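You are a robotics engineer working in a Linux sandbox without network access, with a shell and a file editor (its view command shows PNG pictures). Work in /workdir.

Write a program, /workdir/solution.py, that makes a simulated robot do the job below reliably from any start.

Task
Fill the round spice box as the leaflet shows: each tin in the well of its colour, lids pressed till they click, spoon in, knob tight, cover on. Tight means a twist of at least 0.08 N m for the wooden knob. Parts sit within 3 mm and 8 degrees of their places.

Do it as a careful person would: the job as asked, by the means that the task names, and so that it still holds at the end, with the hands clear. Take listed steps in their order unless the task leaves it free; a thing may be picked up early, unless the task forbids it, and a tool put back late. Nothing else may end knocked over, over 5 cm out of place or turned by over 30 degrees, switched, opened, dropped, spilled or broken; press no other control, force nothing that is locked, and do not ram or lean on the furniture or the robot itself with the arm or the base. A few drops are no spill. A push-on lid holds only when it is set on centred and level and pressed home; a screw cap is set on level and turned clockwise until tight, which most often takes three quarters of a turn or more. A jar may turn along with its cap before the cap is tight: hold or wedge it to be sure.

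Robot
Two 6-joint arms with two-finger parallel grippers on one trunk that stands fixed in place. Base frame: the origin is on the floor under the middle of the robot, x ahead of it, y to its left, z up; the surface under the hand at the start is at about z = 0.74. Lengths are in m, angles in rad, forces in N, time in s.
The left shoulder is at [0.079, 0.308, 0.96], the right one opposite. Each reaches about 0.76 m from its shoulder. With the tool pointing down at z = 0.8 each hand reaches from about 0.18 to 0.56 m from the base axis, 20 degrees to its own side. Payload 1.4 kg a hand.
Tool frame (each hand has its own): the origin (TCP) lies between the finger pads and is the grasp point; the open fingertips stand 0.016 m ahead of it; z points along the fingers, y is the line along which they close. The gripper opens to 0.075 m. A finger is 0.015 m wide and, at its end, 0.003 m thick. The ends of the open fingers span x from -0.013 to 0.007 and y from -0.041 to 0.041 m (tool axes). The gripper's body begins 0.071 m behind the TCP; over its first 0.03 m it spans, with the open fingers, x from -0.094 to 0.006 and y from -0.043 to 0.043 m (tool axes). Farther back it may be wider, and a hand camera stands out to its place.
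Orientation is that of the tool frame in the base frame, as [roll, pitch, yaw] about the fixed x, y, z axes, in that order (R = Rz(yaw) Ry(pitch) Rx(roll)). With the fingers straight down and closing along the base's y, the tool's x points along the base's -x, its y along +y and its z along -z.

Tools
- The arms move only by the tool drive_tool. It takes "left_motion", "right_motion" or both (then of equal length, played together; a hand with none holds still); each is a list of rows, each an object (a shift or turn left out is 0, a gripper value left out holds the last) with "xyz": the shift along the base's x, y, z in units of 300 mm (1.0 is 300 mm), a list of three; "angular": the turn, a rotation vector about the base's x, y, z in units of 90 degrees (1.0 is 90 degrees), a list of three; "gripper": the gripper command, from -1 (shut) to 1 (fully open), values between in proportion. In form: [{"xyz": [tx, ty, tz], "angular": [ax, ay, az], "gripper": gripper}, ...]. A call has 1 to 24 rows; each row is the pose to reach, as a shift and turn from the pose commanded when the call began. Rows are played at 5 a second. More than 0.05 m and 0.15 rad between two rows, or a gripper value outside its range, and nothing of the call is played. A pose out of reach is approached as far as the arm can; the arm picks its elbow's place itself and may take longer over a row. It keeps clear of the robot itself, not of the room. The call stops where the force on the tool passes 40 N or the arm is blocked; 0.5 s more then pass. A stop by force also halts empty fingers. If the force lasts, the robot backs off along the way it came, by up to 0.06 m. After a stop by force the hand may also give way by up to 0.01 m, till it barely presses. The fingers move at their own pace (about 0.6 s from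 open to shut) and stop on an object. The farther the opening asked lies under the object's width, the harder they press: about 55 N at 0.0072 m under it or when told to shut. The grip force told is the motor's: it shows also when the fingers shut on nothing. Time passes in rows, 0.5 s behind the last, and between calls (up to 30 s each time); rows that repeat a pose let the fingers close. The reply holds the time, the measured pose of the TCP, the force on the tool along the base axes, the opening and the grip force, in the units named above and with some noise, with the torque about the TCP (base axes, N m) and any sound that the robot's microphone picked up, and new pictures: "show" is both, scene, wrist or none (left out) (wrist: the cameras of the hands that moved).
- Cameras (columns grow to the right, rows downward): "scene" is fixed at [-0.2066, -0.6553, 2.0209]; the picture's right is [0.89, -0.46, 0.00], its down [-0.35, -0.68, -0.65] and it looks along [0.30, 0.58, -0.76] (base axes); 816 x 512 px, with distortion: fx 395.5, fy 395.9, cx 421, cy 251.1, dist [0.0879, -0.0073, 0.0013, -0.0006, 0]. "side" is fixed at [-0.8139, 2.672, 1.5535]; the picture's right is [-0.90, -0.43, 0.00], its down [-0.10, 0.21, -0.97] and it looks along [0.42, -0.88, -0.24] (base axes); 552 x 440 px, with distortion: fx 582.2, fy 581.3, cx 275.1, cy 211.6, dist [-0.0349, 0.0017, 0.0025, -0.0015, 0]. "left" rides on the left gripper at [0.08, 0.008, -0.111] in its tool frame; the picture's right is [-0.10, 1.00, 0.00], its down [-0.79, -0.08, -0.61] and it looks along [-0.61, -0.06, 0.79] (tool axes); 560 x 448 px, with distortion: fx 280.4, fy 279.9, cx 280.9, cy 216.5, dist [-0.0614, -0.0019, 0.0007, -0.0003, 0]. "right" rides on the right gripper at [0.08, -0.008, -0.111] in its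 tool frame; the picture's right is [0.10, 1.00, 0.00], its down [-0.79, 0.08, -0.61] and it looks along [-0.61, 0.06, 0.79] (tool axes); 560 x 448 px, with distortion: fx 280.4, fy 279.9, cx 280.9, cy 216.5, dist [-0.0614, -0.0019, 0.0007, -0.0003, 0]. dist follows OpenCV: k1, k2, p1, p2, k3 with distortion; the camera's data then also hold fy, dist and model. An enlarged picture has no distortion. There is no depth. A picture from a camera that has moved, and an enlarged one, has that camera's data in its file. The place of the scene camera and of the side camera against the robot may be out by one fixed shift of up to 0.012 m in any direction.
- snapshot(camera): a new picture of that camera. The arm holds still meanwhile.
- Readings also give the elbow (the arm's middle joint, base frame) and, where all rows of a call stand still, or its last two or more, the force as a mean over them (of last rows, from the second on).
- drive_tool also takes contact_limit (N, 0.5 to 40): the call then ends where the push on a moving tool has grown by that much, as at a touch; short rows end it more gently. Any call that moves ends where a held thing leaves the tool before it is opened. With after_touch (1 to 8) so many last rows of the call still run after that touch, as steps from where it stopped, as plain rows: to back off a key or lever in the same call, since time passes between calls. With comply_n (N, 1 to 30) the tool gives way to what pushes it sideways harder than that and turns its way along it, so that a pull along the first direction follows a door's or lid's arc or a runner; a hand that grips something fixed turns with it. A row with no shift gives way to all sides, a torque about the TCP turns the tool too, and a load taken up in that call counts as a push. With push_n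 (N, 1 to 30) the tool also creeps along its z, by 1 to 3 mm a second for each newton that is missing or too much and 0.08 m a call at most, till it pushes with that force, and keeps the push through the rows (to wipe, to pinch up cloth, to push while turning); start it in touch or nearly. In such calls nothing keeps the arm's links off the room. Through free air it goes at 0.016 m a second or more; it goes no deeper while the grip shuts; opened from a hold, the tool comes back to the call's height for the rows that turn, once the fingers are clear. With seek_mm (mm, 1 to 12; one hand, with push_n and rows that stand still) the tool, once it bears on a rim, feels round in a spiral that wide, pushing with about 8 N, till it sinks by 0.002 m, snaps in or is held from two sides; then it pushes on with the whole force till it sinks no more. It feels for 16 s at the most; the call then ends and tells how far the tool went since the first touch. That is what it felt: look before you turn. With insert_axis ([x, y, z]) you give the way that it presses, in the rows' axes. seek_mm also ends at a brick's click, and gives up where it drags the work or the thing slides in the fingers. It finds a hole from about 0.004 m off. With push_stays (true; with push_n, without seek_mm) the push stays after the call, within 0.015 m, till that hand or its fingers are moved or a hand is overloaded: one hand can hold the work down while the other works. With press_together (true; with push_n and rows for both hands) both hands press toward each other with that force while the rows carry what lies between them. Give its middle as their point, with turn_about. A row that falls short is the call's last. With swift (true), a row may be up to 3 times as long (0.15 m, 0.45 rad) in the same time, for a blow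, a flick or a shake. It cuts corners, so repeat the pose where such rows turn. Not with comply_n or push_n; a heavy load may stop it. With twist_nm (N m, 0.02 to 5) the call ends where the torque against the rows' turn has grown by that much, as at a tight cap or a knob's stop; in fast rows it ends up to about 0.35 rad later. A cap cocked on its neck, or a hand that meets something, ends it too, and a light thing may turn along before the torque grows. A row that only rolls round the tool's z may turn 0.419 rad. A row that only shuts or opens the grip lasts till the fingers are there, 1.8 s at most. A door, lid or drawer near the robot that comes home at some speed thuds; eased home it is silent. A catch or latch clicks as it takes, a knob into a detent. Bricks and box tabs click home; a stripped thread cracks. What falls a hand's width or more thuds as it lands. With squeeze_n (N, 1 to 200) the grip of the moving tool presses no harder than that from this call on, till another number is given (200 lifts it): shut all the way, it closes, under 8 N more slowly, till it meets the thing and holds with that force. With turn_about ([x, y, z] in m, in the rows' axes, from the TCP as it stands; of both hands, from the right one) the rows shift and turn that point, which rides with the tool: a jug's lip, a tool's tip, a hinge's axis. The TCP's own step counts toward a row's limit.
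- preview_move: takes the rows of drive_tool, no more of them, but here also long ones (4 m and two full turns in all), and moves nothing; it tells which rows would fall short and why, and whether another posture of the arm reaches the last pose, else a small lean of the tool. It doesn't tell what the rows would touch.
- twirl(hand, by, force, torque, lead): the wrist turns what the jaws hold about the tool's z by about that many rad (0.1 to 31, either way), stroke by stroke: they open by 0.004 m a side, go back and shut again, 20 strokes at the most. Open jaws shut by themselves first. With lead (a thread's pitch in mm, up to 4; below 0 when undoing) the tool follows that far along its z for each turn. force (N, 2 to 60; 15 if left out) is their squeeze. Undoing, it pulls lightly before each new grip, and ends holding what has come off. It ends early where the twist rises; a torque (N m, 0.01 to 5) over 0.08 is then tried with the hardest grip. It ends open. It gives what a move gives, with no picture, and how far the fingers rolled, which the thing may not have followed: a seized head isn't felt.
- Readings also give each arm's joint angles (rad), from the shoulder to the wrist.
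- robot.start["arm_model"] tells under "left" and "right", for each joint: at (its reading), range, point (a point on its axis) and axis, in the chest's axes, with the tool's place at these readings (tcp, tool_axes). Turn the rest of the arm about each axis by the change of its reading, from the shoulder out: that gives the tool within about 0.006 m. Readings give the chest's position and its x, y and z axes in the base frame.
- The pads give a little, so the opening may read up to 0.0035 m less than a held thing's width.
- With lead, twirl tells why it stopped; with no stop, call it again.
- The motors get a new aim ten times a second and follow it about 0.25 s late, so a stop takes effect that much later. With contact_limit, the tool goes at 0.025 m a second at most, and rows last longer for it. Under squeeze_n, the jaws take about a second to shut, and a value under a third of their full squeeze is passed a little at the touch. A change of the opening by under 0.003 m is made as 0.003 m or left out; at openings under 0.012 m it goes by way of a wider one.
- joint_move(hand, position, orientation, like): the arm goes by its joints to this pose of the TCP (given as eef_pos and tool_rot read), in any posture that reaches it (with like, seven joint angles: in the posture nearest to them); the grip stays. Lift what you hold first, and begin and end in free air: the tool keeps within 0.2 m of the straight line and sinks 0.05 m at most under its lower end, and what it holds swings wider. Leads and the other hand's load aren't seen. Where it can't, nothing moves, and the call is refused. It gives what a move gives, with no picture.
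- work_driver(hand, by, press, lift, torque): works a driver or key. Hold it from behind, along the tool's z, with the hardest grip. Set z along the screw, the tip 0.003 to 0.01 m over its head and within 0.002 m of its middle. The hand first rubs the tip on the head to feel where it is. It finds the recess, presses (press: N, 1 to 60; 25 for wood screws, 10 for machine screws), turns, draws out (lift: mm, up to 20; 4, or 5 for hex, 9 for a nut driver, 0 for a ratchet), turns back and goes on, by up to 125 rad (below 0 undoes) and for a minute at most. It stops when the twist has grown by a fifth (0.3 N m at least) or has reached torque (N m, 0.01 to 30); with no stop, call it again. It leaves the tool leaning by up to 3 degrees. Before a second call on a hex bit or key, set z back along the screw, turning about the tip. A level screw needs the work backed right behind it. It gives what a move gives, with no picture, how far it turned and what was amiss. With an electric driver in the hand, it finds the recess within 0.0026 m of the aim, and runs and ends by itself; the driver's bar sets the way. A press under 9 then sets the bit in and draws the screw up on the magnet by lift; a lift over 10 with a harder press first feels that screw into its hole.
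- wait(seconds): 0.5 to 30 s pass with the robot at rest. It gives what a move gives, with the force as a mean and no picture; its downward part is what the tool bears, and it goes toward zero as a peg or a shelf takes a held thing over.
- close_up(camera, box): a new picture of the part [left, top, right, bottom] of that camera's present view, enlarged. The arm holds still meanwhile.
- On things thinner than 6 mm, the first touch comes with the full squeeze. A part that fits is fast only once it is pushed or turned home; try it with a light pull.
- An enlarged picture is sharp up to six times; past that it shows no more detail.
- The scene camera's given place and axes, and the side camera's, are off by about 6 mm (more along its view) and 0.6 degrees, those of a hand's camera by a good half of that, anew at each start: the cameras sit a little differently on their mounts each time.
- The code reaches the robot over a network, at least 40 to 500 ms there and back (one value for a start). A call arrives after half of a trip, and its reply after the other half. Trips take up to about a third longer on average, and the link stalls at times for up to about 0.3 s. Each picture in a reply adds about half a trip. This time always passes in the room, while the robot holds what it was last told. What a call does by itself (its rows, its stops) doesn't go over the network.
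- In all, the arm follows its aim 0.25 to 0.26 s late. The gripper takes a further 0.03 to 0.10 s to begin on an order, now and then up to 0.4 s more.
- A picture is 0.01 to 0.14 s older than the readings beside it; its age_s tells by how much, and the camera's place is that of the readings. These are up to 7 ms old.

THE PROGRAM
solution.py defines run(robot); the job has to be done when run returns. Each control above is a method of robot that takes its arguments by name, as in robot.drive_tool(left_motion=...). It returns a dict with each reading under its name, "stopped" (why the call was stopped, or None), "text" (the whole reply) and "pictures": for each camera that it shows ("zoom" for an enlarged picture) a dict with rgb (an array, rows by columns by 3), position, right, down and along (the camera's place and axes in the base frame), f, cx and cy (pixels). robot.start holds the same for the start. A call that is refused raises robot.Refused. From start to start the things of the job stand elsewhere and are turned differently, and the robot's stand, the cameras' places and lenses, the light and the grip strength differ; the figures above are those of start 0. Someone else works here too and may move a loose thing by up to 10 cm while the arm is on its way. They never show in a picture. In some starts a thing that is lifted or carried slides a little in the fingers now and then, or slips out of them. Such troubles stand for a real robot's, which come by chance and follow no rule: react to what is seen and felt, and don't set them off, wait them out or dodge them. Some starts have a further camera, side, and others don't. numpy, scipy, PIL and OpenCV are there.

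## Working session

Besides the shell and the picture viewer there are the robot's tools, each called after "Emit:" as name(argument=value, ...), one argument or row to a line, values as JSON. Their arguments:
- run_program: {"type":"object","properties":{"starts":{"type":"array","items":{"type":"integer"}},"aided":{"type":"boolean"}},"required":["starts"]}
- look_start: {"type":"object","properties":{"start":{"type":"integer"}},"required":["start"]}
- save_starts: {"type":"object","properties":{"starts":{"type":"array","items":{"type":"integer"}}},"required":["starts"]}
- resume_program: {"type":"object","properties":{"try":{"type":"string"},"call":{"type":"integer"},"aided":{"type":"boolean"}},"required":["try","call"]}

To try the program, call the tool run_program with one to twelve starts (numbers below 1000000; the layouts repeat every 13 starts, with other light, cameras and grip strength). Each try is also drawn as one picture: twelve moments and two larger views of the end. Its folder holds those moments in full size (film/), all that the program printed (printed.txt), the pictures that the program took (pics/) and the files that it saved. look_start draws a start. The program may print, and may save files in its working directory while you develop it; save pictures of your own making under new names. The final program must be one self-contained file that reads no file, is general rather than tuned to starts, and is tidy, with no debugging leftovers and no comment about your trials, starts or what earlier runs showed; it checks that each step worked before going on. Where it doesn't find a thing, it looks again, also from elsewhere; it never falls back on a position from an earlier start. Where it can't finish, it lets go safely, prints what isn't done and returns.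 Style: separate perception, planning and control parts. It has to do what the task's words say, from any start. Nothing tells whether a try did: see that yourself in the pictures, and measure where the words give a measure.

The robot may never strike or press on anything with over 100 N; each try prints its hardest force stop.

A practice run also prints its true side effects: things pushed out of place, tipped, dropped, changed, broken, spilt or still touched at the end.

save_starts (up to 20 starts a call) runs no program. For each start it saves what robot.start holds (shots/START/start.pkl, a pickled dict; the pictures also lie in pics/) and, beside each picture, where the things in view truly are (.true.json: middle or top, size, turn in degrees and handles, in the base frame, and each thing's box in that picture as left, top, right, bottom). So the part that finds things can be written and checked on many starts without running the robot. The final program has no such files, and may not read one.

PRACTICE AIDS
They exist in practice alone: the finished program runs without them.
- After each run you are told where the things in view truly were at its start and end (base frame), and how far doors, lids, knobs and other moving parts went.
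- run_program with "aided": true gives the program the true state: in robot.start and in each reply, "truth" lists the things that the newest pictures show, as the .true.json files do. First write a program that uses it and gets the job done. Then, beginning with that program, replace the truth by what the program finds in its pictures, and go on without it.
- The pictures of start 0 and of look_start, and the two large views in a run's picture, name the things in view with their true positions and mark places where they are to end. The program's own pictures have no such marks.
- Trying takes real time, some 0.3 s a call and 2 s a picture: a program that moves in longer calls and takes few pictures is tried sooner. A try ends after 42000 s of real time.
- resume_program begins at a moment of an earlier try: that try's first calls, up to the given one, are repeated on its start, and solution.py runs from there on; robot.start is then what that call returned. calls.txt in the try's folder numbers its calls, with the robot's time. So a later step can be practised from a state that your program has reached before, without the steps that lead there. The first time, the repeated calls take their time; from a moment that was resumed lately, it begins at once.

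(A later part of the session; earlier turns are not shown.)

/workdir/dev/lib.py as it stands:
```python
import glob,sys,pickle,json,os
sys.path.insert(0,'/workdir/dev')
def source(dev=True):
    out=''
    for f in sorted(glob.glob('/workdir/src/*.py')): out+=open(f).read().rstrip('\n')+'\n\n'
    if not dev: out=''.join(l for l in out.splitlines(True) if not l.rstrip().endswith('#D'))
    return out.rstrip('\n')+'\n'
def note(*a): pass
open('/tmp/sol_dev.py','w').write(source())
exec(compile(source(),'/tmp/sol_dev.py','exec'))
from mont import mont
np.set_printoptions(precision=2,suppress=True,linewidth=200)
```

```bash
cd /workdir && cat src/40_arm.py src/45_crew.py
```

```text
# ======================================================================================
# Control
# ======================================================================================

STIFFNESS = np.array([80.0, 80.0, 80.0, 10.0, 10.0, 10.0])      # N m per rad
FRICTION = np.array([0.33, 1.22, 0.88, 0.82, 0.7, 0.68]) * DEG  # how far a joint trails its aim
DROOP = np.array([0.0, 0.1, 0.27, 0.0, 0.0, 0.0]) * DEG
JOG_START = np.array([0.66, 2.1, 1.32, 1.0, 1.05, 1.0]) * DEG   # the least jerk that moves a joint
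JOG_GAIN = np.array([0.3, 0.64, 0.55, 0.45, 0.47, 0.5])         # its step for a further jerk
JOG_DOUBT = np.array([0.1, 0.1, 0.22, 0.1, 0.12, 0.12]) * DEG
STILL = np.array([0.03, 0.03, 0.03, 0.06, 0.08, 0.2]) * DEG     # steps too small to be made


def read_pose(readings, hand):
    return Pose(readings[f"{hand}_eef_pos"],
                Rotation.from_euler("xyz", readings[f"{hand}_tool_rot"]).as_matrix())


def camera_pose(picture):
    axes = np.array([picture["right"], picture["down"], picture["along"]]).T
    return Pose(picture["position"], Rotation.from_matrix(axes).as_matrix())


class Arm:
    """One arm with its camera.  Poses are true ones: readings with the joints' offsets.

    The joints are soft and stick, so each is aimed past its goal by what its friction takes."""

    def __init__(self, robot, hand):
        self.robot, self.hand = robot, hand
        self.readings = robot.start
        self.optics = robot.start["pictures"][hand]
        self.mount = self.finger_mount = self.find_mount()
        self.load, self.in_hand = None, Pose()
        self.motors = inverse(hand, read_pose(robot.start, hand))
        self.offsets, self.ways = np.zeros((2, 6))
        self.learned = np.zeros((2, 6))
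        self.jerks = np.array([JOG_START, JOG_START])
        self.aim = None
        self.heard = ""

    @property
    def joints(self):
        return self.motors + self.offsets

    @property
    def pose(self):
        return forward(self.hand, self.joints)

    @property
    def weight(self):
        return 0.0 if self.load is None else HOLDS[self.load.shape].weight

    @property
    def width(self):
        return self.readings[f"{self.hand}_gripper_width"]

    @property
    def twist(self):
        """The torque that is felt against a clockwise turn, with the joints' friction."""
        return self.readings[f"{self.hand}_moment"][2]

    @property
    def is_empty(self):
        return self.width < 1.5 * MM

    # ---- pictures

    def view_of(self, picture):
        return View(picture, self.pose @ self.mount, self.pose, self.width)

    def find_mount(self):
        """The camera's pose on the gripper, corrected by where it sees the open fingers."""
        mount = read_pose(self.readings, self.hand).inverse() @ camera_pose(self.optics)
        fit = fit_fingers(View(self.optics, mount), self.width)
        return fit.pose.inverse() @ mount if fit.match > 0.6 else mount

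    @cached_property
    def lookouts(self):
        """Poses high above the counter, each with how surely it shows the places."""
        poses = [stance(self.hand, course * DEG, radius)
                 for course in range(-50, 51, 10) for radius in (0.19, 0.26, 0.34, 0.42)]
        return {pose: clarity(View(self.optics, pose @ self.mount, pose)) for pose in poses}

    def look(self):
        return self.view_of(self.robot.snapshot(camera=self.hand)["pictures"][self.hand])

    def look_at(self, points, margin=8 * MM):
        """An enlarged picture of the part of the view that holds these points."""
        whole = self.view_of(self.optics)
        pixels = np.clip(whole.pixels(points), 0, whole.size)
        border = margin * whole.scale(np.mean(points, 0))
        share = np.max((np.ptp(pixels, axis=0) + 2 * border) / whole.size)
        if share > 0.9:
            return self.look()
        size = max(share, 1 / 6) * whole.size
        corner = np.clip((pixels.min(0) + pixels.max(0) - size) / 2, 0, whole.size - size)
        reply = self.robot.close_up(camera=self.hand, box=[int(v) for v in (*corner, *(corner + size))])
        return self.view_of(reply["pictures"]["zoom"])

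    # ---- calls

    def absorb(self, reply):
        self.readings, self.motors = reply, inverse(self.hand, read_pose(reply, self.hand))
        self.heard += str(reply.get("heard", ""))

    def take_over(self):
        """Makes the present pose the commanded one, when the command is no longer known."""
        self.aim, self.ways = self.motors.copy(), np.zeros(6)
        pose = forward(self.hand, self.aim)
        self.absorb(self.robot.joint_move(
            hand=self.hand, position=pose.p.tolist(),
            orientation=Rotation.from_matrix(pose.R).as_euler("xyz").tolist(),
            like=list(self.readings[f"{self.hand}_joint angles"])))

    def send(self, aims, **options):
        """Plays joint aims, one a row."""
        for first in range(0, len(aims), 24):
            origin = forward(self.hand, self.aim)
            poses = [forward(self.hand, aim) for aim in aims[first:first + 24]]
            rows = [{"xyz": ((pose.p - origin.p) / 0.3).tolist(),
                     "angular": (turn_of(pose.R @ origin.R.T) / (np.pi / 2)).tolist()}
                    for pose in poses]
            reply = self.robot.drive_tool(**{f"{self.hand}_motion": rows}, **options)
            self.aim = aims[first:first + 24][-1].copy()
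            self.absorb(reply)
            if reply["stopped"] or "out of reach" in reply["text"]:
                note("stopped", self.hand, reply["stopped"], reply["text"])  #D
                self.aim = None
                raise Trouble(f"the {self.hand} arm stopped: {reply['stopped'] or 'out of reach'}")

    def paced(self, aims, speed):
        """Rows that go through joint aims, gently from and to rest, at no more than the speed."""
        poses = [forward(self.hand, aim) for aim in aims]
        rows = np.cumsum([0] + [max(np.linalg.norm(b.p - a.p) / min(speed / 5, 0.045),
                                    np.linalg.norm(turn_of(b.R @ a.R.T)) / min(speed, 0.135), 1e-6)
                                for a, b in zip(poses, poses[1:])])
        pace = np.ones(math.ceil(rows[-1]) + (2 if rows[-1] > 1.5 else 0))
        pace[[0, -1]] = 0.4
        marks = np.cumsum(pace) / pace.sum() * rows[-1]
        return list(np.array([np.interp(marks, rows, joint) for joint in np.transpose(aims)]).T)

    def grip(self, width, squeeze=200):
        if self.aim is None:
            self.take_over()
        rows = [{"gripper": float(np.clip(2 * width / OPEN - 1, -1, 1))}] * 2
        self.absorb(self.robot.drive_tool(**{f"{self.hand}_motion": rows}, squeeze_n=squeeze))

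    def open(self, width):
        if abs(width - self.width) > 3 * MM:
            self.grip(width)

    # ---- moves

    def give(self, motors, force, point=None):
        """How far a force at a point of the tool bends the joints."""
        point = forward(self.hand, motors).p if point is None else point
        return force @ jacobian(self.hand, motors, point)[:3] / STIFFNESS

    def lead(self, motors, ways):
        """How far the aims have to lie from the joints to move them those ways."""
        reach = apart(forward(self.hand, motors).p, ARM_BASE[self.hand])
        friction = FRICTION + np.eye(6)[1] * 2.5 * DEG * (reach - 0.4)
        return (ways * friction - DROOP + self.give(motors, self.weight * UP)
                + np.where(ways > 0, self.learned[1], self.learned[0]))

    def follow(self, legs, speed, free=True, force=0.0, **options):
        """Moves along legs of poses, bearing down with a force.  In free air, it learns the friction
        from where it ends."""
        if self.aim is None:
            self.take_over()
        motors, ways, aim, run, rows = self.motors, self.ways, self.aim, np.zeros(6), []
        for leg in legs:
            aims = [aim]
            for joints in steadied([inverse(self.hand, pose) for pose in leg[1:]]):
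                step = joints - self.offsets - motors
                step *= np.abs(step) > STILL
                run = np.where(step * ways < 0, 0, run) + np.abs(step)
                motors, ways = motors + step, np.where(step, np.sign(step), ways)
                aim = np.where(step, motors + self.lead(motors, ways), aim)
                aims.append(aim + self.give(motors, -force * UP))
            rows += self.paced(aims, speed) + aims[-1:]
        self.send(rows, **options)
        self.ways = ways
        note("follow", self.hand, (self.joints - inverse(self.hand, legs[-1][-1])) / DEG, ways, run / DEG, (self.pose.p - legs[-1][-1].p) / MM)  #D
        if free:
            self.learn(run > 0.6 * DEG)

    def learn(self, slid):
        surprise = self.aim - self.motors - self.lead(self.motors, self.ways)
        for joint in np.flatnonzero(slid & (np.abs(surprise) < 1.2 * DEG)):
            self.learned[int(self.ways[joint] > 0), joint] += 0.25 * surprise[joint]

    def move(self, goal, speed=0.06, free=True):
        self.follow([line(self.pose, goal)], speed, free)

    def correct(self, goal, point, tolerance, dipping=False):
        """One small correction toward a goal, for a point of the tool.  Tells whether none was needed.

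        tolerance: in place, in lean and in yaw.  If dipping, a dip is to do the rest of the way."""
        pose, weights = self.pose, 1 / np.array(tolerance)[[0, 0, 0, 1, 1, 2]]
        error = np.r_[goal.place(point) - pose.place(point), turn_of(goal.R @ pose.R.T)]
        effect = jacobian(self.hand, self.joints, pose.place(point))
        if dipping:
            swing = effect[:, 1] / effect[2, 1]
            error, effect = error - swing * error[2], effect - np.outer(swing, effect[2])
        note("correct", self.hand, error / np.repeat([MM, DEG], 3))  #D
        free = np.minimum(self.motors - JOINT_LOW, JOINT_HIGH - self.motors) > JOINT_RESERVE / 2
        step = best_steps(weights[:, None] * effect, weights * error, np.where(free, JOG_DOUBT, np.inf))
        if np.linalg.norm(weights * error) < 1 or not step.any():
            return True
        self.jog(step * min(1, 1.5 * DEG / np.abs(step[:5]).max(initial=1e-6)))
        return False

    def settle(self, goal, point, tolerance, rounds=4):
        for _ in range(rounds):
            if self.correct(goal, point, tolerance):
                break

    def jog(self, step):
        """Small steps of the joints.  A steady pull would make them jump, so each gets a jerk."""
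        ways = np.sign(step)
        side = (ways > 0).astype(int), np.arange(6)
        before, rest = self.motors, self.aim - self.ways * FRICTION
        jerk = ways * self.jerks[side] + step / JOG_GAIN
        self.send([rest, rest + jerk, rest + step, rest + step], swift=True)
        short = ways * (before + step - self.motors)
        note("jog", self.hand, step / DEG, (self.motors - before) / DEG, jerk / DEG)  #D
        self.jerks[side] += np.clip(0.4 * short / JOG_GAIN, -0.4 * DEG, 0.3 * DEG)
        self.ways = np.zeros(6)

    def resting_aim(self):
        return self.motors - DROOP + self.give(self.motors, self.weight * UP)

    def bear(self, force=0.0, point=PINCH):
        """Takes the strain out of the joints, and bears down on a point of the tool with a force."""
        if self.aim is None:
            self.take_over()
        aim = self.resting_aim() + self.give(self.motors, -force * UP, self.pose.place(point))
        self.send(self.paced([self.aim, aim], 0.08) + [aim] * (2 if force else 1))
        self.ways = np.zeros(6)

    def dip(self, drop):
        """Lowers the tool by the shoulder alone, which is a surer way than by several joints."""
        step = drop / -jacobian(self.hand, self.joints, self.pose.p)[2, 1]
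        self.follow([[self.pose, forward(self.hand, self.joints + step * np.eye(6)[1])]], 0.03, False)

class Crew:
    """Both arms, of which one works at a time, and what they have seen."""

    def __init__(self, robot):
        self.arms = {hand: Arm(robot, hand) for hand in ARM_BASE}
        self.scene = Scene()
        self.parked = set()
        self.visits = Counter()     # to each lookout

    def travel(self, arm, goal, speed=0.25):
        """Takes an arm to a pose by a clear way, once the other is out of the way."""
        for other in self.arms.values():
            if other is not arm:
                self.park(other)
        self.parked.discard(arm)
        self.go(arm, goal, speed)

    def go(self, arm, goal, speed):
        load = None if arm.load is None else arm.in_hand.place(arm.load.shape.skin)
        arm.follow(route(arm.hand, arm.pose, goal, self.scene.obstacles(arm.load), arm.width, load),
                   speed)

    def back_off(self, arm):
        """Lifts a hand clear of what it is at, drawing it in if the arm is too short to go straight up."""
        inward = level(heading(ARM_BASE[arm.hand] - arm.pose.p))
        ways = [arm.pose.moved(35 * MM * UP + drawn * inward) for drawn in (0, 0.01, 0.02)]
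        if arm.pose.p[2] < COUNTER + 0.15:
            arm.move(next((pose for pose in ways if joint_room(arm.hand, pose) > -5 * DEG), ways[-1]))

    def holder(self, thing):
        return next((arm for arm in self.arms.values() if arm.load is thing), None)

    def park(self, arm):
        if arm not in self.parked:
            self.go(arm, stance(arm.hand, 45 * DEG, 0.22), 0.25)
            self.parked.add(arm)
            arm.aim = None      # a stop of the other arm would change it

    def tour(self, arms, doubts, count):
        """Yields an arm and its view from one lookout after another, each chosen to settle most doubts."""
        def worth(arm, pose):
            way = np.linalg.norm(pose.p - arm.pose.p) + 0.5 * (arm in self.parked)
            return doubts @ arm.lookouts[pose] / (1 + way + self.visits[pose])

        for _ in range(count if arms else 0):
            obstacles = self.scene.obstacles()
            arm, pose = max(((arm, pose) for arm in arms for pose in arm.lookouts),
                            key=lambda item: worth(*item) * (obstacles.room(item[1], OPEN) > 25 * MM))
            self.visits[pose] += 1
            arm.open(OPEN)
            self.travel(arm, pose)
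            doubts *= 1 - arm.lookouts[pose]
            yield arm, arm.look()

    def calibrate(self):
        """Finds the box, and from it the true joint angles of both arms.  Returns the wells' spices."""
        scene, sightings, views = self.scene, [], []

        def learn(arm, view, fit):
            if fit.match < 0.5 or fit.count < 150:
                return False
            yaw = scene.box.pose.yaw if sightings else 0.0
            pose = max(sixths(fit.pose), key=lambda pose: np.cos(pose.yaw - yaw))
            pose = fit_shape(view, BOX, pose, leeway(2 * MM, DEG)).pose
            sightings.append((arm.hand, arm.motors, arm.finger_mount @ view.pose.inverse() @ pose))
            views.append((arm.view_of(view.picture), pose))
            errors, pose = solve_offsets(sightings, pose)
            for hand, (offsets, camera_turn) in errors.items():
                self.arms[hand].offsets = offsets
                self.arms[hand].mount = camera_turn @ self.arms[hand].finger_mount
            scene.things, scene.leaflet = [Thing(BOX, pose)], Pose(pose.p + (0.14, 0, 0))
            note("calibrate", view, fit, sightings[-1], errors, pose)  #D
            return True

        scene.floor = COUNTER + 0.08
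        for arm in self.arms.values():
            if not any(learn(arm, view, spot_box(view))
                       for _, view in self.tour([arm], nearness((0.4, 0.0)) + 0.02, 10)):
                raise Trouble("the box is not to be seen")
            poses = list(viewpoints(arm.hand, scene.box.pose.p, (0.27, 0.33, 0.4), scene.obstacles(),
                                    asides=(0, -0.3, 0.3)))
            seen = 0
            for pose in spread_out(arm.hand, poses, 6):
                self.travel(arm, pose)
                view = arm.look_at(scene.box.pose.place(BOX.skin), 15 * MM)
                seen += learn(arm, view, fit_shape(view, BOX, scene.box.pose, leeway(9 * MM, 1.5 * DEG)))
            if seen < 4:
                raise Trouble("the views of the box do not agree")
        sixth = true_sixth(views)
        scene.floor, scene.box.pose = COUNTER, sixths(scene.box.pose)[sixth]
        return name_colours(well_colours([(view, sixths(pose)[sixth]) for view, pose in views]))

    def discover(self, arm, view, shapes=tuple(PARTS), area=SEARCHED):
        """Looks closer at whatever in the view seems to be a part that isn't known yet."""
        scene, tried = self.scene, []
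        for shape in shapes:
            large, toppled = shape is COVER, scene.may_lie(shape)
            for score, pose in scan(view, shape, rests(shape, toppled), 2 if large else 1, area):
                guess = Thing(shape, pose)
                if (score < (0.33 if large else 0.38 if toppled else 0.42)
                        or not scene.admits(guess) or scene.explains(guess)
                        or any(apart(guess.middle, point) < 0.012 for point in tried)
                        or not view.shows(guess.middle + [shape.height / 2 * UP], scene.without())[0]):
                    continue
                tried.append(guess.middle)
                close = arm.look_at(pose.place(shape.skin), 15 * MM)
                found = identify(close, guess, scene.without(), scene.may_lie(TIN))
                note("discover", close, shape, score, pose, found)  #D
                if found is not None:
                    scene.enter(found)

    def search(self, done):
        """Looks the counter over until done() holds.  Tells whether it does."""
        scene, free = self.scene, [arm for arm in self.arms.values() if arm.load is None]
        for arm, view in () if done() else self.tour(free, scene.doubts, 24):
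            note("look", view, arm.hand)  #D
            if len(scene.views) < 14:
                scene.views.append(arm.view_of(view.picture))
            self.discover(arm, view)
            if done():
                break
        return done()

    def survey(self):
        scene = self.scene
        self.search(lambda: len(scene.views) >= 10)
        scene.leaflet = spot_leaflet(scene.views, scene.box.pose)
        scene.things[1:] = filter(scene.admits, scene.things[1:])
        self.search(lambda: all(len(scene.of(shape)) >= count for shape, count in PARTS.items()))
        note("scene", scene.things, scene.leaflet)  #D

    def inspect(self, arm, thing):
        """Measures a thing from close by, first by what it stands in, and sees what is round it."""
        scene, place, base = self.scene, thing.pose.p, thing.seat or thing
        view = arm.look_at(base.pose.place(base.shape.skin), 45 * MM)
        fit = fit_loose(view, base.shape, base.pose, scene.without(base))
        note("inspect", view, base, fit)  #D
        if fit.match < SURE:
            scene.lose(base)
            self.discover(arm, arm.look(), area=place[:2] + [[-0.16], [0.16]])
            raise Trouble(f"the {base} is not where it was")
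        scene.move(base, fit.pose)
        if thing is not base:
            fit = fit_shape(view, thing.shape, Pose(thing.pose.p, turn(thing.pose.yaw * UP)),
                            leeway(0.8 * MM, np.array([0.4, 0.4, 8]) * DEG), scene.without(thing))
            note("inspect", view, thing, fit)  #D
            thing.pose = fit.pose
        for other in scene.without(thing):
            if other.shape in (TIN, LID) and other.seat is None and apart(other.pose.p, place) < 0.07:
                beside = fit_loose(view, other.shape, other.pose, scene.without(other))
                if beside.match > SURE and beside.count > 60:
                    other.pose = beside.pose
        self.discover(arm, view, (TIN, KNOB, LID), place[:2] + [[-0.08], [0.08]])

    def measure(self, view, base, shift):
        """Measures the box or the cover, with what is fitted to it."""
        scene = self.scene
        for spread in leeway(shift, shift / 0.25), leeway(0.7 * MM, 0.3 * DEG):
            fit = fit_assembly(view, base, scene.fitted(base), base.pose, spread, scene.apart_from(base))
            note("base", view, base, fit, scene.apart_from(base), scene.fitted(base))  #D
            if fit.match < 0.42 or not lies_flat(fit.pose):
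                scene.lose(base)
                raise Trouble(f"the {base} is not where it was")
            scene.move(base, fit.pose)

    def relocate(self, base):
        """Finds the box or the cover again, from well above where it was."""
        scene = self.scene
        for arm in sorted(self.arms.values(), key=lambda arm: arm in self.parked):
            poses = list(viewpoints(arm.hand, base.pose.p, (0.36, 0.42), scene.obstacles(arm.load),
                                    asides=(0,) if arm.load is None else (-0.3, 0.3)))
            for pose in spread_out(arm.hand, poses, 3):
                self.back_off(arm)
                self.travel(arm, pose)
                if arm.load is not None:
                    scene.move(arm.load, arm.pose @ arm.in_hand)
                view = arm.look()
                fit = spot_moved(view, base, scene.fitted(base), scene.without())
                note("base", view, base, fit, scene.without(), scene.fitted(base))  #D
                if fit.match > 0.5:
                    return scene.move(base, fit.pose)
        raise Trouble(f"the {base} is not to be seen")
```

```bash
cd /workdir && cat src/50_job.py; cat dev/openend.py; cat dev/x_drop.py; cat dev/build.py
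```

```text
PRESSES = (12, 18, 24, 30, 35, 35)  # rising forces with which a lid is pressed until it clicks
TIGHT = 0.14                        # twist beyond that of the loose knob, well over what is asked
FARTHEST_GRIP = 0.68                # from an arm's base, for a lid
FILLING = (0, 1, 6, 2, 5, 3, 4)     # the order of the wells


class Job:
    """The steps of the job."""

    def __init__(self, robot):
        self.crew = Crew(robot)
        self.scene = self.crew.scene
        self.wells = []     # the spice of each well
        self.troubles = Trouble, robot.Refused
        self.patience = 14  # how many more tries may fail

    # ---- taking and putting down

    def find(self, shape, name=None):
        """A loose part of that kind, at best one that is held; it is searched for if none is known."""
        def known():
            return [part for part in self.scene.loose(shape) if name in (None, part.name)
                    and (shape is not TIN or self.scene.count(TIN) == PARTS[TIN])]

        if not self.crew.search(known):
            raise Trouble(f"no {name or shape.name} is to be seen")
        part = min(known(), key=lambda part: (self.crew.holder(part) is None, part.tries // 2,
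                                              apart(part.pose.p, self.scene.box.pose.p)))
        part.tries += 1
        return part

    def fetch(self, thing, seat):
        """Takes a part with a grip that suits its seat.  Returns the arm that holds it."""
        for _ in range(6):
            if arm := self.crew.holder(thing):
                return arm
            try:
                grip, spot = plan_grip(self.scene, thing, seat)
            except Trouble:
                self.scene.lose(thing.seat or thing)    # so that it is looked for anew
                raise
            note("plan", thing, grip.hand, grip.tilt / DEG, spot)  #D
            arm = self.crew.arms[grip.hand]
            try:
                self.reach(arm, thing, grip.in_hand(thing.shape))
                self.close_on(arm, thing)
            except Trouble:
                self.scene.misses.append((grip, thing.pose.p))
                raise
            self.scene.take_up(thing)
            arm.move(arm.pose.raised(28 * MM))
            if spot is not None:
                self.set_down(arm, spot)
        raise Trouble(f"no grip on the {thing} suits its seat")

    def draw_nearer(self, lid):
        """Drags a lid within reach of a grip."""
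        arm = min(self.crew.arms.values(), key=lambda arm: apart(ARM_BASE[arm.hand], lid.pose.p))
        if apart(ARM_BASE[arm.hand], lid.pose.p) > FARTHEST_GRIP:
            poses, planned = plan_drag(self.scene, arm.hand, lid), lid.pose.p
            arm.grip(0)
            self.crew.travel(arm, poses[0].raised(30 * MM))
            self.crew.inspect(arm, lid)
            first, last = (pose.moved(lid.pose.p - planned) for pose in poses)
            arm.move(first.raised(8 * MM))
            arm.move(first.raised(-3 * MM), 0.03, free=False)
            arm.follow([line(arm.pose, last.raised(-3 * MM))], 0.04, False, 2)
            lid.pose = lid.pose.moved(last.p - first.p)
            arm.move(arm.pose.raised(30 * MM), free=False)

    def tool_for(self, arm, thing, pose, in_hand, fitting=False, near=None):
        obstacles = self.scene.obstacles(thing)
        obstacles.floor = min(obstacles.floor, thing.shape.lowest(pose))
        tool = best_tool(arm.hand, thing.shape, pose, in_hand, obstacles, fitting, near, daring=1.0)[1]
        if tool is None:
            raise Trouble(f"no room for the {arm.hand} hand with the {thing}")
        return tool

    def reach(self, arm, thing, in_hand):
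        """Brings the open fingers round a part."""
        hold = HOLDS[thing.shape]
        arm.open(hold.width + REACHING)
        grasp = self.tool_for(arm, thing, thing.pose, in_hand)
        for _ in range(3):
            planned = grasp
            self.crew.travel(arm, grasp.raised(max(64 * MM - hold.height, 32 * MM)))
            self.crew.inspect(arm, thing)
            grasp = self.tool_for(arm, thing, thing.pose, in_hand, near=planned)
            if np.linalg.norm(turn_of(grasp.R @ planned.R.T)) < 20 * DEG:
                break
        above = grasp.raised(24 * MM)
        arm.follow([line(arm.pose, above), line(above, grasp)], 0.06)
        arm.settle(grasp, PINCH, (2.5 * MM, 3 * DEG, 10 * DEG))

    def close_on(self, arm, thing, effort=1.0):
        hold = HOLDS[thing.shape]
        arm.grip(0, effort * hold.squeeze)
        note("gripped", arm.hand, arm.width, arm.pose, thing)  #D
        if arm.is_empty or abs(arm.width - hold.width + 1.5 * MM) > 3.5 * MM:
            arm.grip(hold.width + REACHING)
            raise Trouble(f"the fingers did not close on the {thing}")
        in_hand = arm.pose.inverse() @ thing.pose
        if thing.shape.has_yaw:     # the pads have turned it flat
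            across = in_hand.R[:, 1]
            in_hand = in_hand.moved(0, turn_between(across, (0, np.sign(across[1]), 0)))
        in_hand.p[1] -= in_hand.place(hold.height * UP)[1]
        arm.load, arm.in_hand = thing, in_hand

    def release(self, arm, play):
        thing = arm.load
        arm.bear()
        self.scene.move(thing, arm.pose @ arm.in_hand)
        arm.load = None
        arm.grip(HOLDS[thing.shape].width + play)

    def set_down(self, arm, spot):
        thing = arm.load
        tool = self.tool_for(arm, thing, spot, arm.in_hand)
        self.crew.travel(arm, tool.raised(18 * MM))
        arm.move(tool.raised(-11 * MM), 0.03, free=False)
        self.release(arm, REACHING)
        if spot.lean > 0:
            thing.pose = thing.shape.settled(thing.pose)
        arm.move(arm.pose.raised(28 * MM))

    # ---- fitting

    def sight(self, arm, base, seat, shift):
        """Measures the held part and what takes it.  Returns the seat's pose."""
        thing, scene = arm.load, self.scene
        guess = arm.pose @ arm.in_hand
        skins = [pose.place(thing.shape.skin) for pose in (guess, base.pose @ seat)]
        view = arm.look_at(np.vstack(skins), 30 * MM)
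        scene.move(thing, guess)
        held = fit_held(view, thing, scene.without(thing))
        note("held", view, thing, held)  #D
        if held.match < 0.42:
            raise Trouble(f"the {thing} is not seen in the hand")
        scene.move(thing, held.pose)
        arm.in_hand = arm.pose.inverse() @ held.pose
        self.crew.measure(view, base, shift)
        return base.pose @ seat

    def line_up(self, arm, base, seat):
        """Brings the held part just over its seat, and into the seat's mouth.  Returns the tool pose
        that takes it home."""
        thing, hold = arm.load, HOLDS[arm.load.shape]
        for _ in range(3):
            tool = self.tool_for(arm, thing, base.pose @ seat, arm.in_hand, fitting=True)
            self.crew.travel(arm, tool.raised(hold.hover), 0.2)
            planned = arm.in_hand
            pose = self.sight(arm, base, seat, 4 * MM)
            if np.linalg.norm(arm.in_hand.p - planned.p) < 4 * MM and arm.in_hand.axis @ planned.axis > 0.995:
                break

        def tool_over(height):
            held = arm.pose @ arm.in_hand
            R = pose.R if thing.shape.has_yaw else turn(turn_between(held.axis, pose.axis)) @ held.R
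            return Pose(pose.place(height * UP), R) @ arm.in_hand.inverse()

        for step in range(14):
            foot = arm.pose.place(arm.in_hand.p)
            gap = pose.local(foot)[2] - hold.depth
            tolerance = np.array([0.85 * MM, hold.lean, 6 * DEG]) * (1 + 0.1 * step)
            if not MM < gap < 12 * MM or apart(foot, pose.p) > 8 * MM:
                swing = jacobian(arm.hand, arm.joints, foot)[:3, 1]
                arm.move(tool_over(hold.depth).moved(5 * MM * swing / swing[2]), 0.04)
            elif arm.correct(tool_over(hold.depth), arm.in_hand.p, tolerance, dipping=True):
                arm.heard = ""
                arm.dip(gap + min(hold.depth, 7 * MM))
                note("dipped", pose.local(arm.pose.place(arm.in_hand.p)) / MM)  #D
                return tool_over(0)
            pose = self.sight(arm, base, seat, 1.5 * MM)
        raise Trouble(f"the {thing} could not be lined up")

    def lower_in(self, arm, base, seat):
        """Lowers the held part to the bottom of its seat.  If it meets the rim instead, that shows how far
        from the camera it truly is, and it is lined up anew."""
        depth = HOLDS[arm.load.shape].depth
        for _ in range(4):
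            home = self.line_up(arm, base, seat)
            arm.move(home.raised(-3 * MM), 0.04, free=False)
            if arm.pose.p[2] < home.p[2] + depth / 2:
                return
            arm.bear(1.5, arm.in_hand.p)
            pose = self.sight(arm, base, seat, 1.5 * MM)
            gap = np.clip(pose.local(arm.pose.place(arm.in_hand.p))[2] - depth + 0.5 * MM, -6 * MM, 6 * MM)
            ray = arm.in_hand.p - arm.mount.p
            note("rim", gap / MM, pose.local(arm.pose.place(arm.in_hand.p)) / MM)  #D
            arm.in_hand = arm.in_hand.moved(-gap * ray / (arm.pose.R @ ray)[2])
            arm.move(arm.pose.raised(depth))
        raise Trouble(f"the {arm.load} does not go in")

    def leave_in(self, arm, base, seat):
        """Lets go of a part that was put in, and checks it against its seat."""
        thing, scene = arm.load, self.scene
        self.release(arm, RELEASING)
        arm.move(arm.pose.raised(28 * MM))
        scene.move(thing, base.pose @ seat)
        view = arm.look_at(thing.pose.place(thing.shape.skin), 40 * MM)
        self.crew.measure(view, base, 2.5 * MM)
        scene.move(thing, base.pose @ seat)
        fit = fit_seated(view, thing, HOLDS[thing.shape].depth, scene.without(thing))
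        note("seated", view, thing, fit)  #D
        if not sits(fit, thing.pose):
            scene.move(thing, fit.pose)
            if fit.match < SURE:
                scene.lose(thing)
            raise Trouble(f"the {thing} does not sit in its place")
        thing.seat = base

    def press(self, arm, forces):
        """Presses the held part down, ever harder until it clicks.  Tells whether it did."""
        for force in forces:
            if "snap" not in arm.heard:
                arm.bear(force, arm.in_hand.p)
                note("pressed", force, arm.heard, arm.readings[f"{arm.hand}_contact_force"])  #D
        return "snap" in arm.heard

    def screw(self, arm, cover, angle, force, parts):
        """Turns the held knob clockwise, bearing down so that the cover stays.  Yields the twist
        after each part of the stroke."""
        stroke = spin(arm.hand, arm.pose, arm.pose.place(arm.in_hand.p), -angle,
                      self.scene.obstacles(cover))
        ends = np.linspace(0, len(stroke) - 1, parts + 1).round().astype(int)
        for first, last in zip(ends, ends[1:]):
            if last > first:
                arm.follow([stroke[first:last + 1]], 0.14, False, force)
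                note("screw", force, arm.twist)  #D
                yield arm.twist

    def wind_back(self, arm, knob, cover, grip):
        """Lets go of the knob, turns the open hand back round it, and measures how high it stands."""
        scene = self.scene
        self.release(arm, 20 * MM)
        tool = Pose(knob.pose.p, turn((arm.pose.yaw + np.pi) * UP)) @ grip.in_hand(KNOB).inverse()
        arm.follow([[arm.pose, *spin(arm.hand, tool, knob.pose.p, 4.5, scene.obstacles(cover))]], 0.14)
        view = arm.look()
        fit = fit_loose(view, KNOB, knob.pose, [], 3 * MM)
        under = fit_nearest(view, cover, [(cover.pose, leeway(k * MM, DEG)) for k in (1.5, 4, 8)], [knob])
        offset = (under.pose @ KNOB_SEAT).local(fit.pose.p)
        note("knob", view, fit, under, offset / MM)  #D
        if under.match < 0.5:
            scene.lose(cover)
            raise Trouble("the cover is not where it was")
        cover.pose, knob.pose = under.pose, fit.pose
        if fit.match < 0.5 or np.hypot(*offset[:2]) > 7 * MM:
            knob.seat, knob.lost = None, fit.match < 0.5
            raise Trouble("the knob is not on its stud")
        return offset[2]

    # ---- the steps

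    def look_round(self):
        self.wells = self.crew.calibrate()
        self.crew.survey()

    def put_tin(self, well):
        box, seat = self.scene.box, WELL_SEATS[well]
        arm = self.fetch(self.find(TIN, self.wells[well]), box.pose @ seat)
        self.lower_in(arm, box, seat)
        self.leave_in(arm, box, seat)

    def put_lid(self, well):
        box, seat = self.scene.box, WELL_SEATS[well] @ LID_SEAT
        lid = self.find(LID)
        self.draw_nearer(lid)
        arm = self.fetch(lid, box.pose @ seat)
        self.line_up(arm, box, seat)
        if not self.press(arm, PRESSES):
            raise Trouble("the lid did not click")
        self.leave_in(arm, box, seat)

    def put_spoon(self):
        scene, box = self.scene, self.scene.box
        if not scene.count(SPOON):
            holder = self.find(HOLDER)
            scene.things.append(Thing(SPOON, Pose(holder.pose.p, SPOON_SEAT.R), seat=holder))
        if not self.crew.search(lambda: scene.of(SPOON)):
            raise Trouble("the spoon is not to be seen")
        arm = self.fetch(scene.of(SPOON)[0], box.pose @ SPOON_SEAT)
        self.lower_in(arm, box, SPOON_SEAT)
        self.leave_in(arm, box, SPOON_SEAT)

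    def put_knob(self):
        scene, cover = self.scene, self.find(COVER)
        if scene.fitted(cover):
            knob, = scene.fitted(cover)
            grip, _ = plan_grip(scene, knob, knob.pose)
            arm = self.crew.arms[grip.hand]
            self.reach(arm, knob, grip.in_hand(KNOB))
            self.close_on(arm, knob)
        else:
            knob = self.find(KNOB)
            arm = self.fetch(knob, cover.pose @ KNOB_SEAT)
            self.line_up(arm, cover, KNOB_SEAT)
            knob.seat, grip = cover, Grip(arm.hand, np.pi - arm.pose.lean)
        loose, strained, effort, height = [[0.1], [0.1], [0.1]], 0, 1.0, 0.0
        for _ in range(30):
            twists = []
            for twist, usual in zip(self.screw(arm, cover, 4.5, 7 * effort, 3), loose):
                twists.append(twist)
                strained = strained + 1 if twist > np.median(usual) + TIGHT else 0
                if strained >= 2:
                    break
            before, height = height, self.wind_back(arm, knob, cover, grip)
            if min(before, height) > 8.5 * MM:
                knob.seat = None
                raise Trouble("the knob does not catch on its stud")
            if strained >= 2 and height < MM:
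                return arm.move(arm.pose.raised(28 * MM))
            if height > 0.5 * MM:
                strained = 0
                for twist, usual in zip(twists, loose):
                    usual.append(twist)
            elif height < -0.2 * MM:
                effort = min(effort + 0.2, 1.8)
            self.close_on(arm, knob, effort)
        raise Trouble("the knob does not get tight")

    def put_cover(self):
        box, cover = self.scene.box, self.find(COVER)
        arm = self.fetch(cover, box.pose @ COVER_SEAT)
        arm.move(self.line_up(arm, box, COVER_SEAT).raised(-2 * MM), 0.03, free=False)
        self.press(arm, (8, 16))
        next(self.screw(arm, cover, 8 * DEG, 5, 1), None)
        self.leave_in(arm, box, COVER_SEAT)

    # ---- the whole

    def recover(self, keep):
        """Brings the working hand clear after a trouble.  It keeps its load, or else puts it down."""
        scene = self.scene
        for arm in self.crew.arms.values():
            if arm in self.crew.parked and arm.load is None:
                continue
            arm.bear()
            if arm.load is not None and arm.is_empty:
                scene.move(arm.load, arm.pose @ arm.in_hand)
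                scene.lose(arm.load)
                arm.load = None
            elif arm.load is not None and arm.load.seat is not None:
                self.release(arm, REACHING)
            self.crew.back_off(arm)
            if arm.load is not None and not keep:
                self.set_down(arm, resting_place(scene, arm.hand, arm.load, arm.in_hand))

    def attempt(self, step):
        """Does a step, with further tries if need be.  Tells whether it is done."""
        for keep in (True, False, True, False)[:self.patience]:
            try:
                for base in self.scene.things:
                    if base.lost and base.shape in (BOX, COVER):
                        self.crew.relocate(base)
                step()
                checkpoint(self)  #D
                return True
            except self.troubles as trouble:
                print(f"Trouble: {trouble}.")
                self.patience -= 1
                note("trouble", str(trouble))  #D
            try:
                self.recover(keep)
            except self.troubles as trouble:
                print(f"Trouble while recovering: {trouble}.")
                note("trouble", str(trouble))  #D
        return False

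    def stages(self):
        """The steps by name, in stages; within a stage their order is free."""
        return [{"finding the parts": self.look_round},
                {f"the tin of well {well + 1}": partial(self.put_tin, well) for well in FILLING},
                {f"the lid of well {well + 1}": partial(self.put_lid, well) for well in FILLING},
                {"the spoon": self.put_spoon}, {"the knob": self.put_knob}, {"the cover": self.put_cover}]

    def work(self, stages):
        """Does the stages in their order.  Returns the names of the steps that are not done."""
        for k, stage in enumerate(stages):
            for _ in range(2):
                stage = {name: step for name, step in stage.items() if not self.attempt(step)}
            if stage:
                return [name for rest in (stage, *stages[k + 1:]) for name in rest]
        return []

    def clear_hands(self):
        for _ in range(3):
            try:
                self.recover(keep=False)
                for arm in self.crew.arms.values():
                    self.crew.park(arm)
                return
            except self.troubles as trouble:
                print(f"Trouble while clearing the hands: {trouble}.")


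def run(robot):
    job = Job(robot)
    undone = job.work(job.stages())
    job.clear_hands()
    print(f"Not done: {', '.join(undone)}." if undone else "The spice box is filled and covered.")
import sys; sys.path.insert(0,'/workdir/dev')
from vis import *
def meas(v,pose,z=28,others=()):
    eye=pose.local(v.pose.p)-0.021*UP
    if eye[2]<0: pose=pose@Pose(TIN.height*UP,DOWN)
    S=Shape('f',[(0,0,21.5,25,40,41.8)],[(0,0,23.1,z)])
    pts,al=outline(v,S,pose,others,3)
    if len(pts)<6: return np.nan,np.nan,abs(eye[2])/np.linalg.norm(eye)
    o,c=nearest_edges(v,pts,edge_normals(v,pts,al),3)
    g=grid((-.02,-.02),(.02,.02),0.7*MM,TIN.height); g=pose.place(g[np.hypot(*g[:,:2].T)<0.02]); g=g[v.shows(g)]
    s=np.sqrt(v.probe(np.hypot(*v.slopes),g[None])[0])/v.grain
    return np.mean(c),np.percentile(s,95),abs(eye[2])/np.linalg.norm(eye),np.median(o)
if __name__=='__main__':
    for run,call,tag in [('030_start2',291,'discover'),('030_start2',297,'inspect'),('030_start2',312,'inspect'),('030_start2',394,'discover')]+[('031_start4',c,'inspect') for c in (888,902,913)]+[('031_start5',c,'inspect') for c in (112,1009,1020)]:
        n=[n for n in notes(run) if n[0]==call and n[1]==tag][0]; print(run,call,np.array(meas(view(run,n[2]),P(n[6 if tag=='discover' else 4]))))
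    R={}
    for run in sorted(os.listdir('/workdir/runs')):
        if not '025'<run<'030' or not os.path.exists(f'/workdir/runs/{run}/notes.pkl'): continue
        for n in notes(run):
            if n[1]=='inspect' and n[3]['shape']=='tin' and n[4]['match']>0.62: R.setdefault(n[3]['name'],[]).append(meas(view(run,n[2]),P(n[4])))
            if n[1]=='discover' and n[6] and n[6]['shape']=='tin': m=meas(view(run,n[2]),P(n[6])); len(m)>3 and R.setdefault('far',[]).append(m)
    for k,r in R.items(): print(k,len(r),*np.percentile(r,(0,3,10,50),axis=0).T)
def experiment(robot):
    job=Job(robot); job.patience=60; st=job.stages(); scene=job.scene
    rng=np.random.default_rng(int(abs(robot.start['left_eef_pos'][0])*1e5)); dropped=Counter()
    send=Arm.send
    def sending(self,aims,**o):
        t=self.load
        if t is not None and t.shape in DROPPED and len(aims)>11 and dropped[t]<DROPS and apart(self.pose.p,forward(self.hand,aims[-1]).p)>0.08 and apart(self.pose.p,t.pose.p)<0.03:
            dropped[t]+=1; k=rng.integers(4,9); origin=forward(self.hand,self.aim)
            rows=[{"xyz": ((p.p-origin.p)/0.3).tolist(),"angular":(turn_of(p.R@origin.R.T)/(np.pi/2)).tolist()} for a in aims[:k+2] for p in [forward(self.hand,a)]]
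            rows[k-1]['gripper']=2*(HOLDS[t.shape].width+0.008)/OPEN-1
            self.absorb(self.robot.drive_tool(**{f"{self.hand}_motion":rows})); self.aim=aims[k+1].copy()
            self.grip(0); self.aim=None
            raise Trouble(f'TEST drop of {t} row {k} call {CALLS[0]}')
        send(self,aims,**o)
    Arm.send=sending
    print(job.work([st[k] for k in STAGES])); job.clear_hands()
DROPPED=(TIN,); DROPS=1; STAGES=(0,1)
import sys,glob
def source(dev=True):
    out=''
    for f in sorted(glob.glob('/workdir/src/*.py')): out+=open(f).read().rstrip('\n')+'\n\n'
    if not dev: out=''.join(l for l in out.splitlines(True) if not l.rstrip().endswith('#D'))
    return out.rstrip('\n')+'\n'
if __name__=='__main__':
    if sys.argv[1:]==['final']: s=source(False)
    else: s=source()+''.join('\n'+open(f).read() for f in sys.argv[1:])+open('/workdir/dev/hook.py').read()
    compile(s,'solution.py','exec'); open('/workdir/solution.py','w').write(s); print(len(s.splitlines()),'lines')
```

```bash
cd /workdir && python dev/build.py && ls runs | tail -12 && for r in runs/031_*; do echo == $r; grep -v "^Trouble: TEST" $r/printed.txt | cut -c1-150 | uniq -c | tail -14; done; cat dev/events.py dev/reid.py dev/hook.py dev/vis.py
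```

```text
2247 lines
029_start139
029_start142
030_start1
030_start12
030_start2
030_start4
031_start10
031_start19
031_start2
031_start3
031_start4
031_start5
== runs/031_start10
      1 []
      1 calls 390 real s 963 cpu 200
== runs/031_start19
      1 Trouble: the fingers did not close on the turmeric.
      1 []
      1 calls 424 real s 1159 cpu 226
== runs/031_start2
      1 Trouble: the salt is not where it was.
      1 []
      1 calls 467 real s 1234 cpu 332
== runs/031_start3
      1 []
      1 calls 395 real s 969 cpu 192
== runs/031_start4
      3 Trouble: no salt is to be seen.
      1 Trouble: the chili is not where it was.
      1 Trouble: no room for the left hand with the chili.
      1 Trouble: the left arm stopped: out of reach.
      1 Trouble: no room for the left hand with the salt.
      4 Trouble: the left arm stopped: out of reach.
      1 ['the tin of well 6']
      1 calls 947 real s 3145 cpu 1354
== runs/031_start5
      1 Trouble: no room for the left hand with the turmeric.
      1 Trouble: no room for the right hand with the turmeric.
      1 Trouble: no room for the left hand with the turmeric.
      1 Trouble: no chili is to be seen.
      2 Trouble: the fingers did not close on the chili.
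      1 Trouble: the mustard is not where it was.
      3 Trouble: no mustard is to be seen.
      3 Trouble: no room for the left hand with the turmeric.
      1 []
      1 calls 1140 real s 3659 cpu 1596
import sys; sys.path.insert(0,'/workdir/dev')
from vis import *
np.set_printoptions(precision=0)
for run in sorted(os.listdir('/workdir/runs')):
    if run<sys.argv[1] or not os.path.exists(f'/workdir/runs/{run}/notes.pkl'): continue
    N=notes(run); k=0; out=[]
    for n in N:
        if n[1]=='gripped': k+=1; g=n
        if n[1]=='trouble' and 'left the tool' in n[2]: out.append(f"DROP#{k}:{g[5]['shape']}+{n[0]-g[0]}")
        elif n[1]=='trouble' and 'not where' in n[2]: out.append(f"moved#{k}:{n[2].split()[1]}")
        elif n[1]=='trouble' and len(sys.argv)>2: out.append(f'{n[0]}:{n[2]}')
        if n[1]=='held':
            d=np.linalg.norm(n[4]['p']-n[3]['p'])/MM; a=np.arccos(min(1,n[4]['R'][:,2]@n[3]['R'][:,2]))/DEG
            if d>5 or a>6: out.append(f"slid#{k}@{n[0]}:{n[3]['shape']} {d:.0f}mm {a:.0f}deg")
    print(run,k,*out)
import sys; sys.path.insert(0,'/workdir/dev')
from vis import *
import lib
np.set_printoptions(precision=0)
B=[]; lib.note=lambda *a:B.append(a)
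mode=sys.argv[1]
for run in sys.argv[2:]:
    for n in notes(run):
        if n[1]=='discover' and n[6] and (mode=='all' or P(n[6]).lean>0.5 and n[6]['shape']=='tin'):
            B.clear(); v=view(run,n[2]); t=identify(v,Thing(SH[n[3]],P(n[5])),[],mode!='all')
            b=max(B,key=lambda b:b[2].match,default=None)
            if mode!='all' or t is None or t.shape.name!=n[6]['shape'] or b[3]<0.62: print(run[4:],n[0],n[6]['shape'],n[6]['p']/MM,'->',t and (str(t),round(t.pose.lean/DEG)),*['%s %.2f %.2f %.2f'%(b[1].name,b[2].match,b[3],b[4]) for b in B],flush=True)

import pickle as _pickle, traceback as _traceback, time as _time
NOTES=[]; CALLS=[0]
def _plain(x):
    if isinstance(x,View): return dict(view=x.call,pose=(x.pose.p,x.pose.R),tool=None if x.tool is None else (x.tool.p,x.tool.R),width=x.width)
    if isinstance(x,Pose): return dict(p=x.p,R=x.R)
    if isinstance(x,Fit): return dict(p=x.pose.p,R=x.pose.R,match=x.match,count=x.count)
    if isinstance(x,Thing): return dict(shape=x.shape.name,p=x.pose.p,R=x.pose.R,name=x.name,colour=x.colour,seated=x.seat is not None)
    if isinstance(x,Shape): return x.name
    if isinstance(x,np.ndarray): return x.copy()
    if isinstance(x,(list,tuple)): return [_plain(y) for y in x]
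    if isinstance(x,dict): return {_plain(k):_plain(y) for k,y in x.items()}
    if x is None or isinstance(x,(str,int,float,np.generic)): return x
    return str(x)
def note(tag,*a): NOTES.append((CALLS[0],tag,*_plain(a)))
_init=View.__init__
def _vinit(self,picture,*a,**k): _init(self,picture,*a,**k); self.call=picture.get('call')
View.__init__=_vinit
class _Rec:
    def __init__(s,robot):
        s._r=robot; s.start=robot.start; s.Refused=robot.Refused
        for k,p in s.start.get('pictures',{}).items(): p['call']=(0,k)
    def __getattr__(s,name):
        f=getattr(s._r,name)
        def call(**k):
            r=f(**k); CALLS[0]+=1
            for c,p in r.get('pictures',{}).items(): p['call']=(CALLS[0],c)
            NOTES.append((CALLS[0],'call',name,k,{a:b for a,b in r.items() if a!='pictures'})); return r
        return call
_run=globals().get('experiment') or run
def run(robot):
    t=_time.time(); np.set_printoptions(precision=2,suppress=True,linewidth=200)
    try: _run(_Rec(robot))
    except Exception: print(_traceback.format_exc()[-1500:])
    finally:
        _pickle.dump(NOTES,open('notes.pkl','wb')); print('calls',CALLS[0],'real s %.0f cpu %.0f'%(_time.time()-t,_time.process_time()))
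class _P(_pickle.Pickler):
    def persistent_id(s,o):
        if isinstance(o,type) and o.__name__=='Refused': return ('refused',)
        if isinstance(o,Shape): return ('g',[k for k,v in globals().items() if v is o][0])
        if isinstance(o,_Rec): return ('robot',)
        if isinstance(o,type) and globals().get(o.__name__) is o and o.__module__==View.__module__: return ('g',o.__name__)
def checkpoint(job,tag=''):
    for v in job.scene.views:
        v.blurred={}
        for k in ('tone','slopes','warmth','gripper_mask'): v.__dict__.pop(k,None)
    with open(f'ck_{CALLS[0]}.pkl','wb') as f: _P(f).dump(job) if len(job.scene.loose(TIN))==7 else None
    note('checkpoint',tag)
def restore(robot,run,call):
    class U(_pickle.Unpickler):
        def persistent_load(s,i): return robot if i[0]=='robot' else robot.Refused if i[0]=='refused' else globals()[i[1]]
    job=U(open(f'/workdir/runs/{run}/ck_{call}.pkl','rb')).load(); return job
from lib import *
def tool_pose(r,h): return Pose(r[h+'_eef_pos'],Rotation.from_euler('xyz',r[h+'_tool_rot']).as_matrix())
def cam_pose(p): return Pose(p['position'],Rotation.from_matrix(np.array([p['right'],p['down'],p['along']]).T).as_matrix())
def bgr(v,g=0.7,k=1): 
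    im=(255*(v.rgb[:,:,::-1]/255.)**g).astype('uint8')
    return im if k==1 else cv2.resize(im,None,fx=k,fy=k,interpolation=cv2.INTER_CUBIC)
def dots(im,v,pts,al,k=1,flip=False):
    if len(pts)==0: return im
    n=edge_normals(v,pts,al); o,c=nearest_edges(v,pts,n,1.5)
    for u,oo,cc in zip(v.pixels(pts),o,c):
        cv2.circle(im,tuple(int(round(16*((a+.5)*k-.5))) for a in u),14,(0,255,0) if abs(oo)<1 and cc>0.4 else (255,0,255),-1,cv2.LINE_AA,4)
    return im
def label(im,t,y=14): 
    cv2.putText(im,t,(4,y),0,0.45,(0,0,0),3,cv2.LINE_AA); cv2.putText(im,t,(4,y),0,0.45,(255,255,255),1,cv2.LINE_AA); return im
def notes(run): return pickle.load(open(f'/workdir/runs/{run}/notes.pkl','rb'))
def P(d): return Pose(d['p'],d['R'])
def view(run,d):
    n,c=d['view']; f=picfile(run,n,c); p=json.load(open(f+'.json')); p['rgb']=cv2.imread(f+'.png')[:,:,::-1].copy()
    v=View(p,Pose(*d['pose']),d['tool'] and Pose(*d['tool']),d['width']); v.call=d['view']; return v
def truth(k): return json.load(open(f'/workdir/shots/{k%13}/pics/000_left.true.json'))['things']

@cache
def picmap(run):
    calls=[n[0] for n in notes(run) if n[1]=='call' and n[2] in('snapshot','close_up')]
    files=sorted((f[:-4] for f in glob.glob(f'/workdir/runs/{run}/pics/*.png') if not os.path.basename(f).startswith('000')),key=lambda f:int(os.path.basename(f).split('_')[0]))
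    if len(files)!=len(calls): print('picture count differs',len(files),len(calls))
    return dict(zip(calls[::-1],files[::-1]))
def picfile(run,n,c): return f'/workdir/runs/{run}/pics/000_{c}' if n==0 else picmap(run)[n]
SH={s.name:s for s in (BOX,TIN,LID,KNOB,COVER,HOLDER,SPOON)}; SH['leaflet']=Shape('leaflet',[(0,0,0,1,0,1)],[])
def TH(d): return Thing(SH[d['shape']],P(d),d['name'],d['colour'])
def calls(run): return {n[0]:n for n in notes(run) if n[1]=='call'}
def raw(r,h):
    q=np.array(r[h+'_joint angles'])[[0,1,3,4,5,6]]; s=-1 if h=='left' else 1
    return np.array([s*q[0],q[1],q[2],q[3],s*(q[4]-np.pi/2),s*q[5]])
def aims_of(run):
    C=calls(run); cur={}; out={}
    for k in sorted(C):
        n=C[k]
        if n[2]=='joint_move': cur[n[3]['hand']]=Pose(n[3]['position'],Rotation.from_euler('xyz',n[3]['orientation']).as_matrix())
        if n[2]=='drive_tool':
            key=[x for x in n[3] if x.endswith('motion')][0]; h=key[:-7]; o=cur.get(h)
            if o is None: continue
            ps=[o.moved(np.array(r.get('xyz',[0,0,0]))*0.3,np.array(r.get('angular',[0,0,0]))*np.pi/2) for r in n[3][key]]
            out[k]=(h,inverse(h,o),np.array([inverse(h,p) for p in ps])); cur[h]=ps[-1]
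    return out
def restore(run,call):
    import lib
    class U(pickle.Unpickler):
        def persistent_load(s,i): return None if i[0]=='robot' else Exception if i[0]=='refused' else getattr(lib,i[1])
    return U(open(f'/workdir/runs/{run}/ck_{call}.pkl','rb')).load()
```

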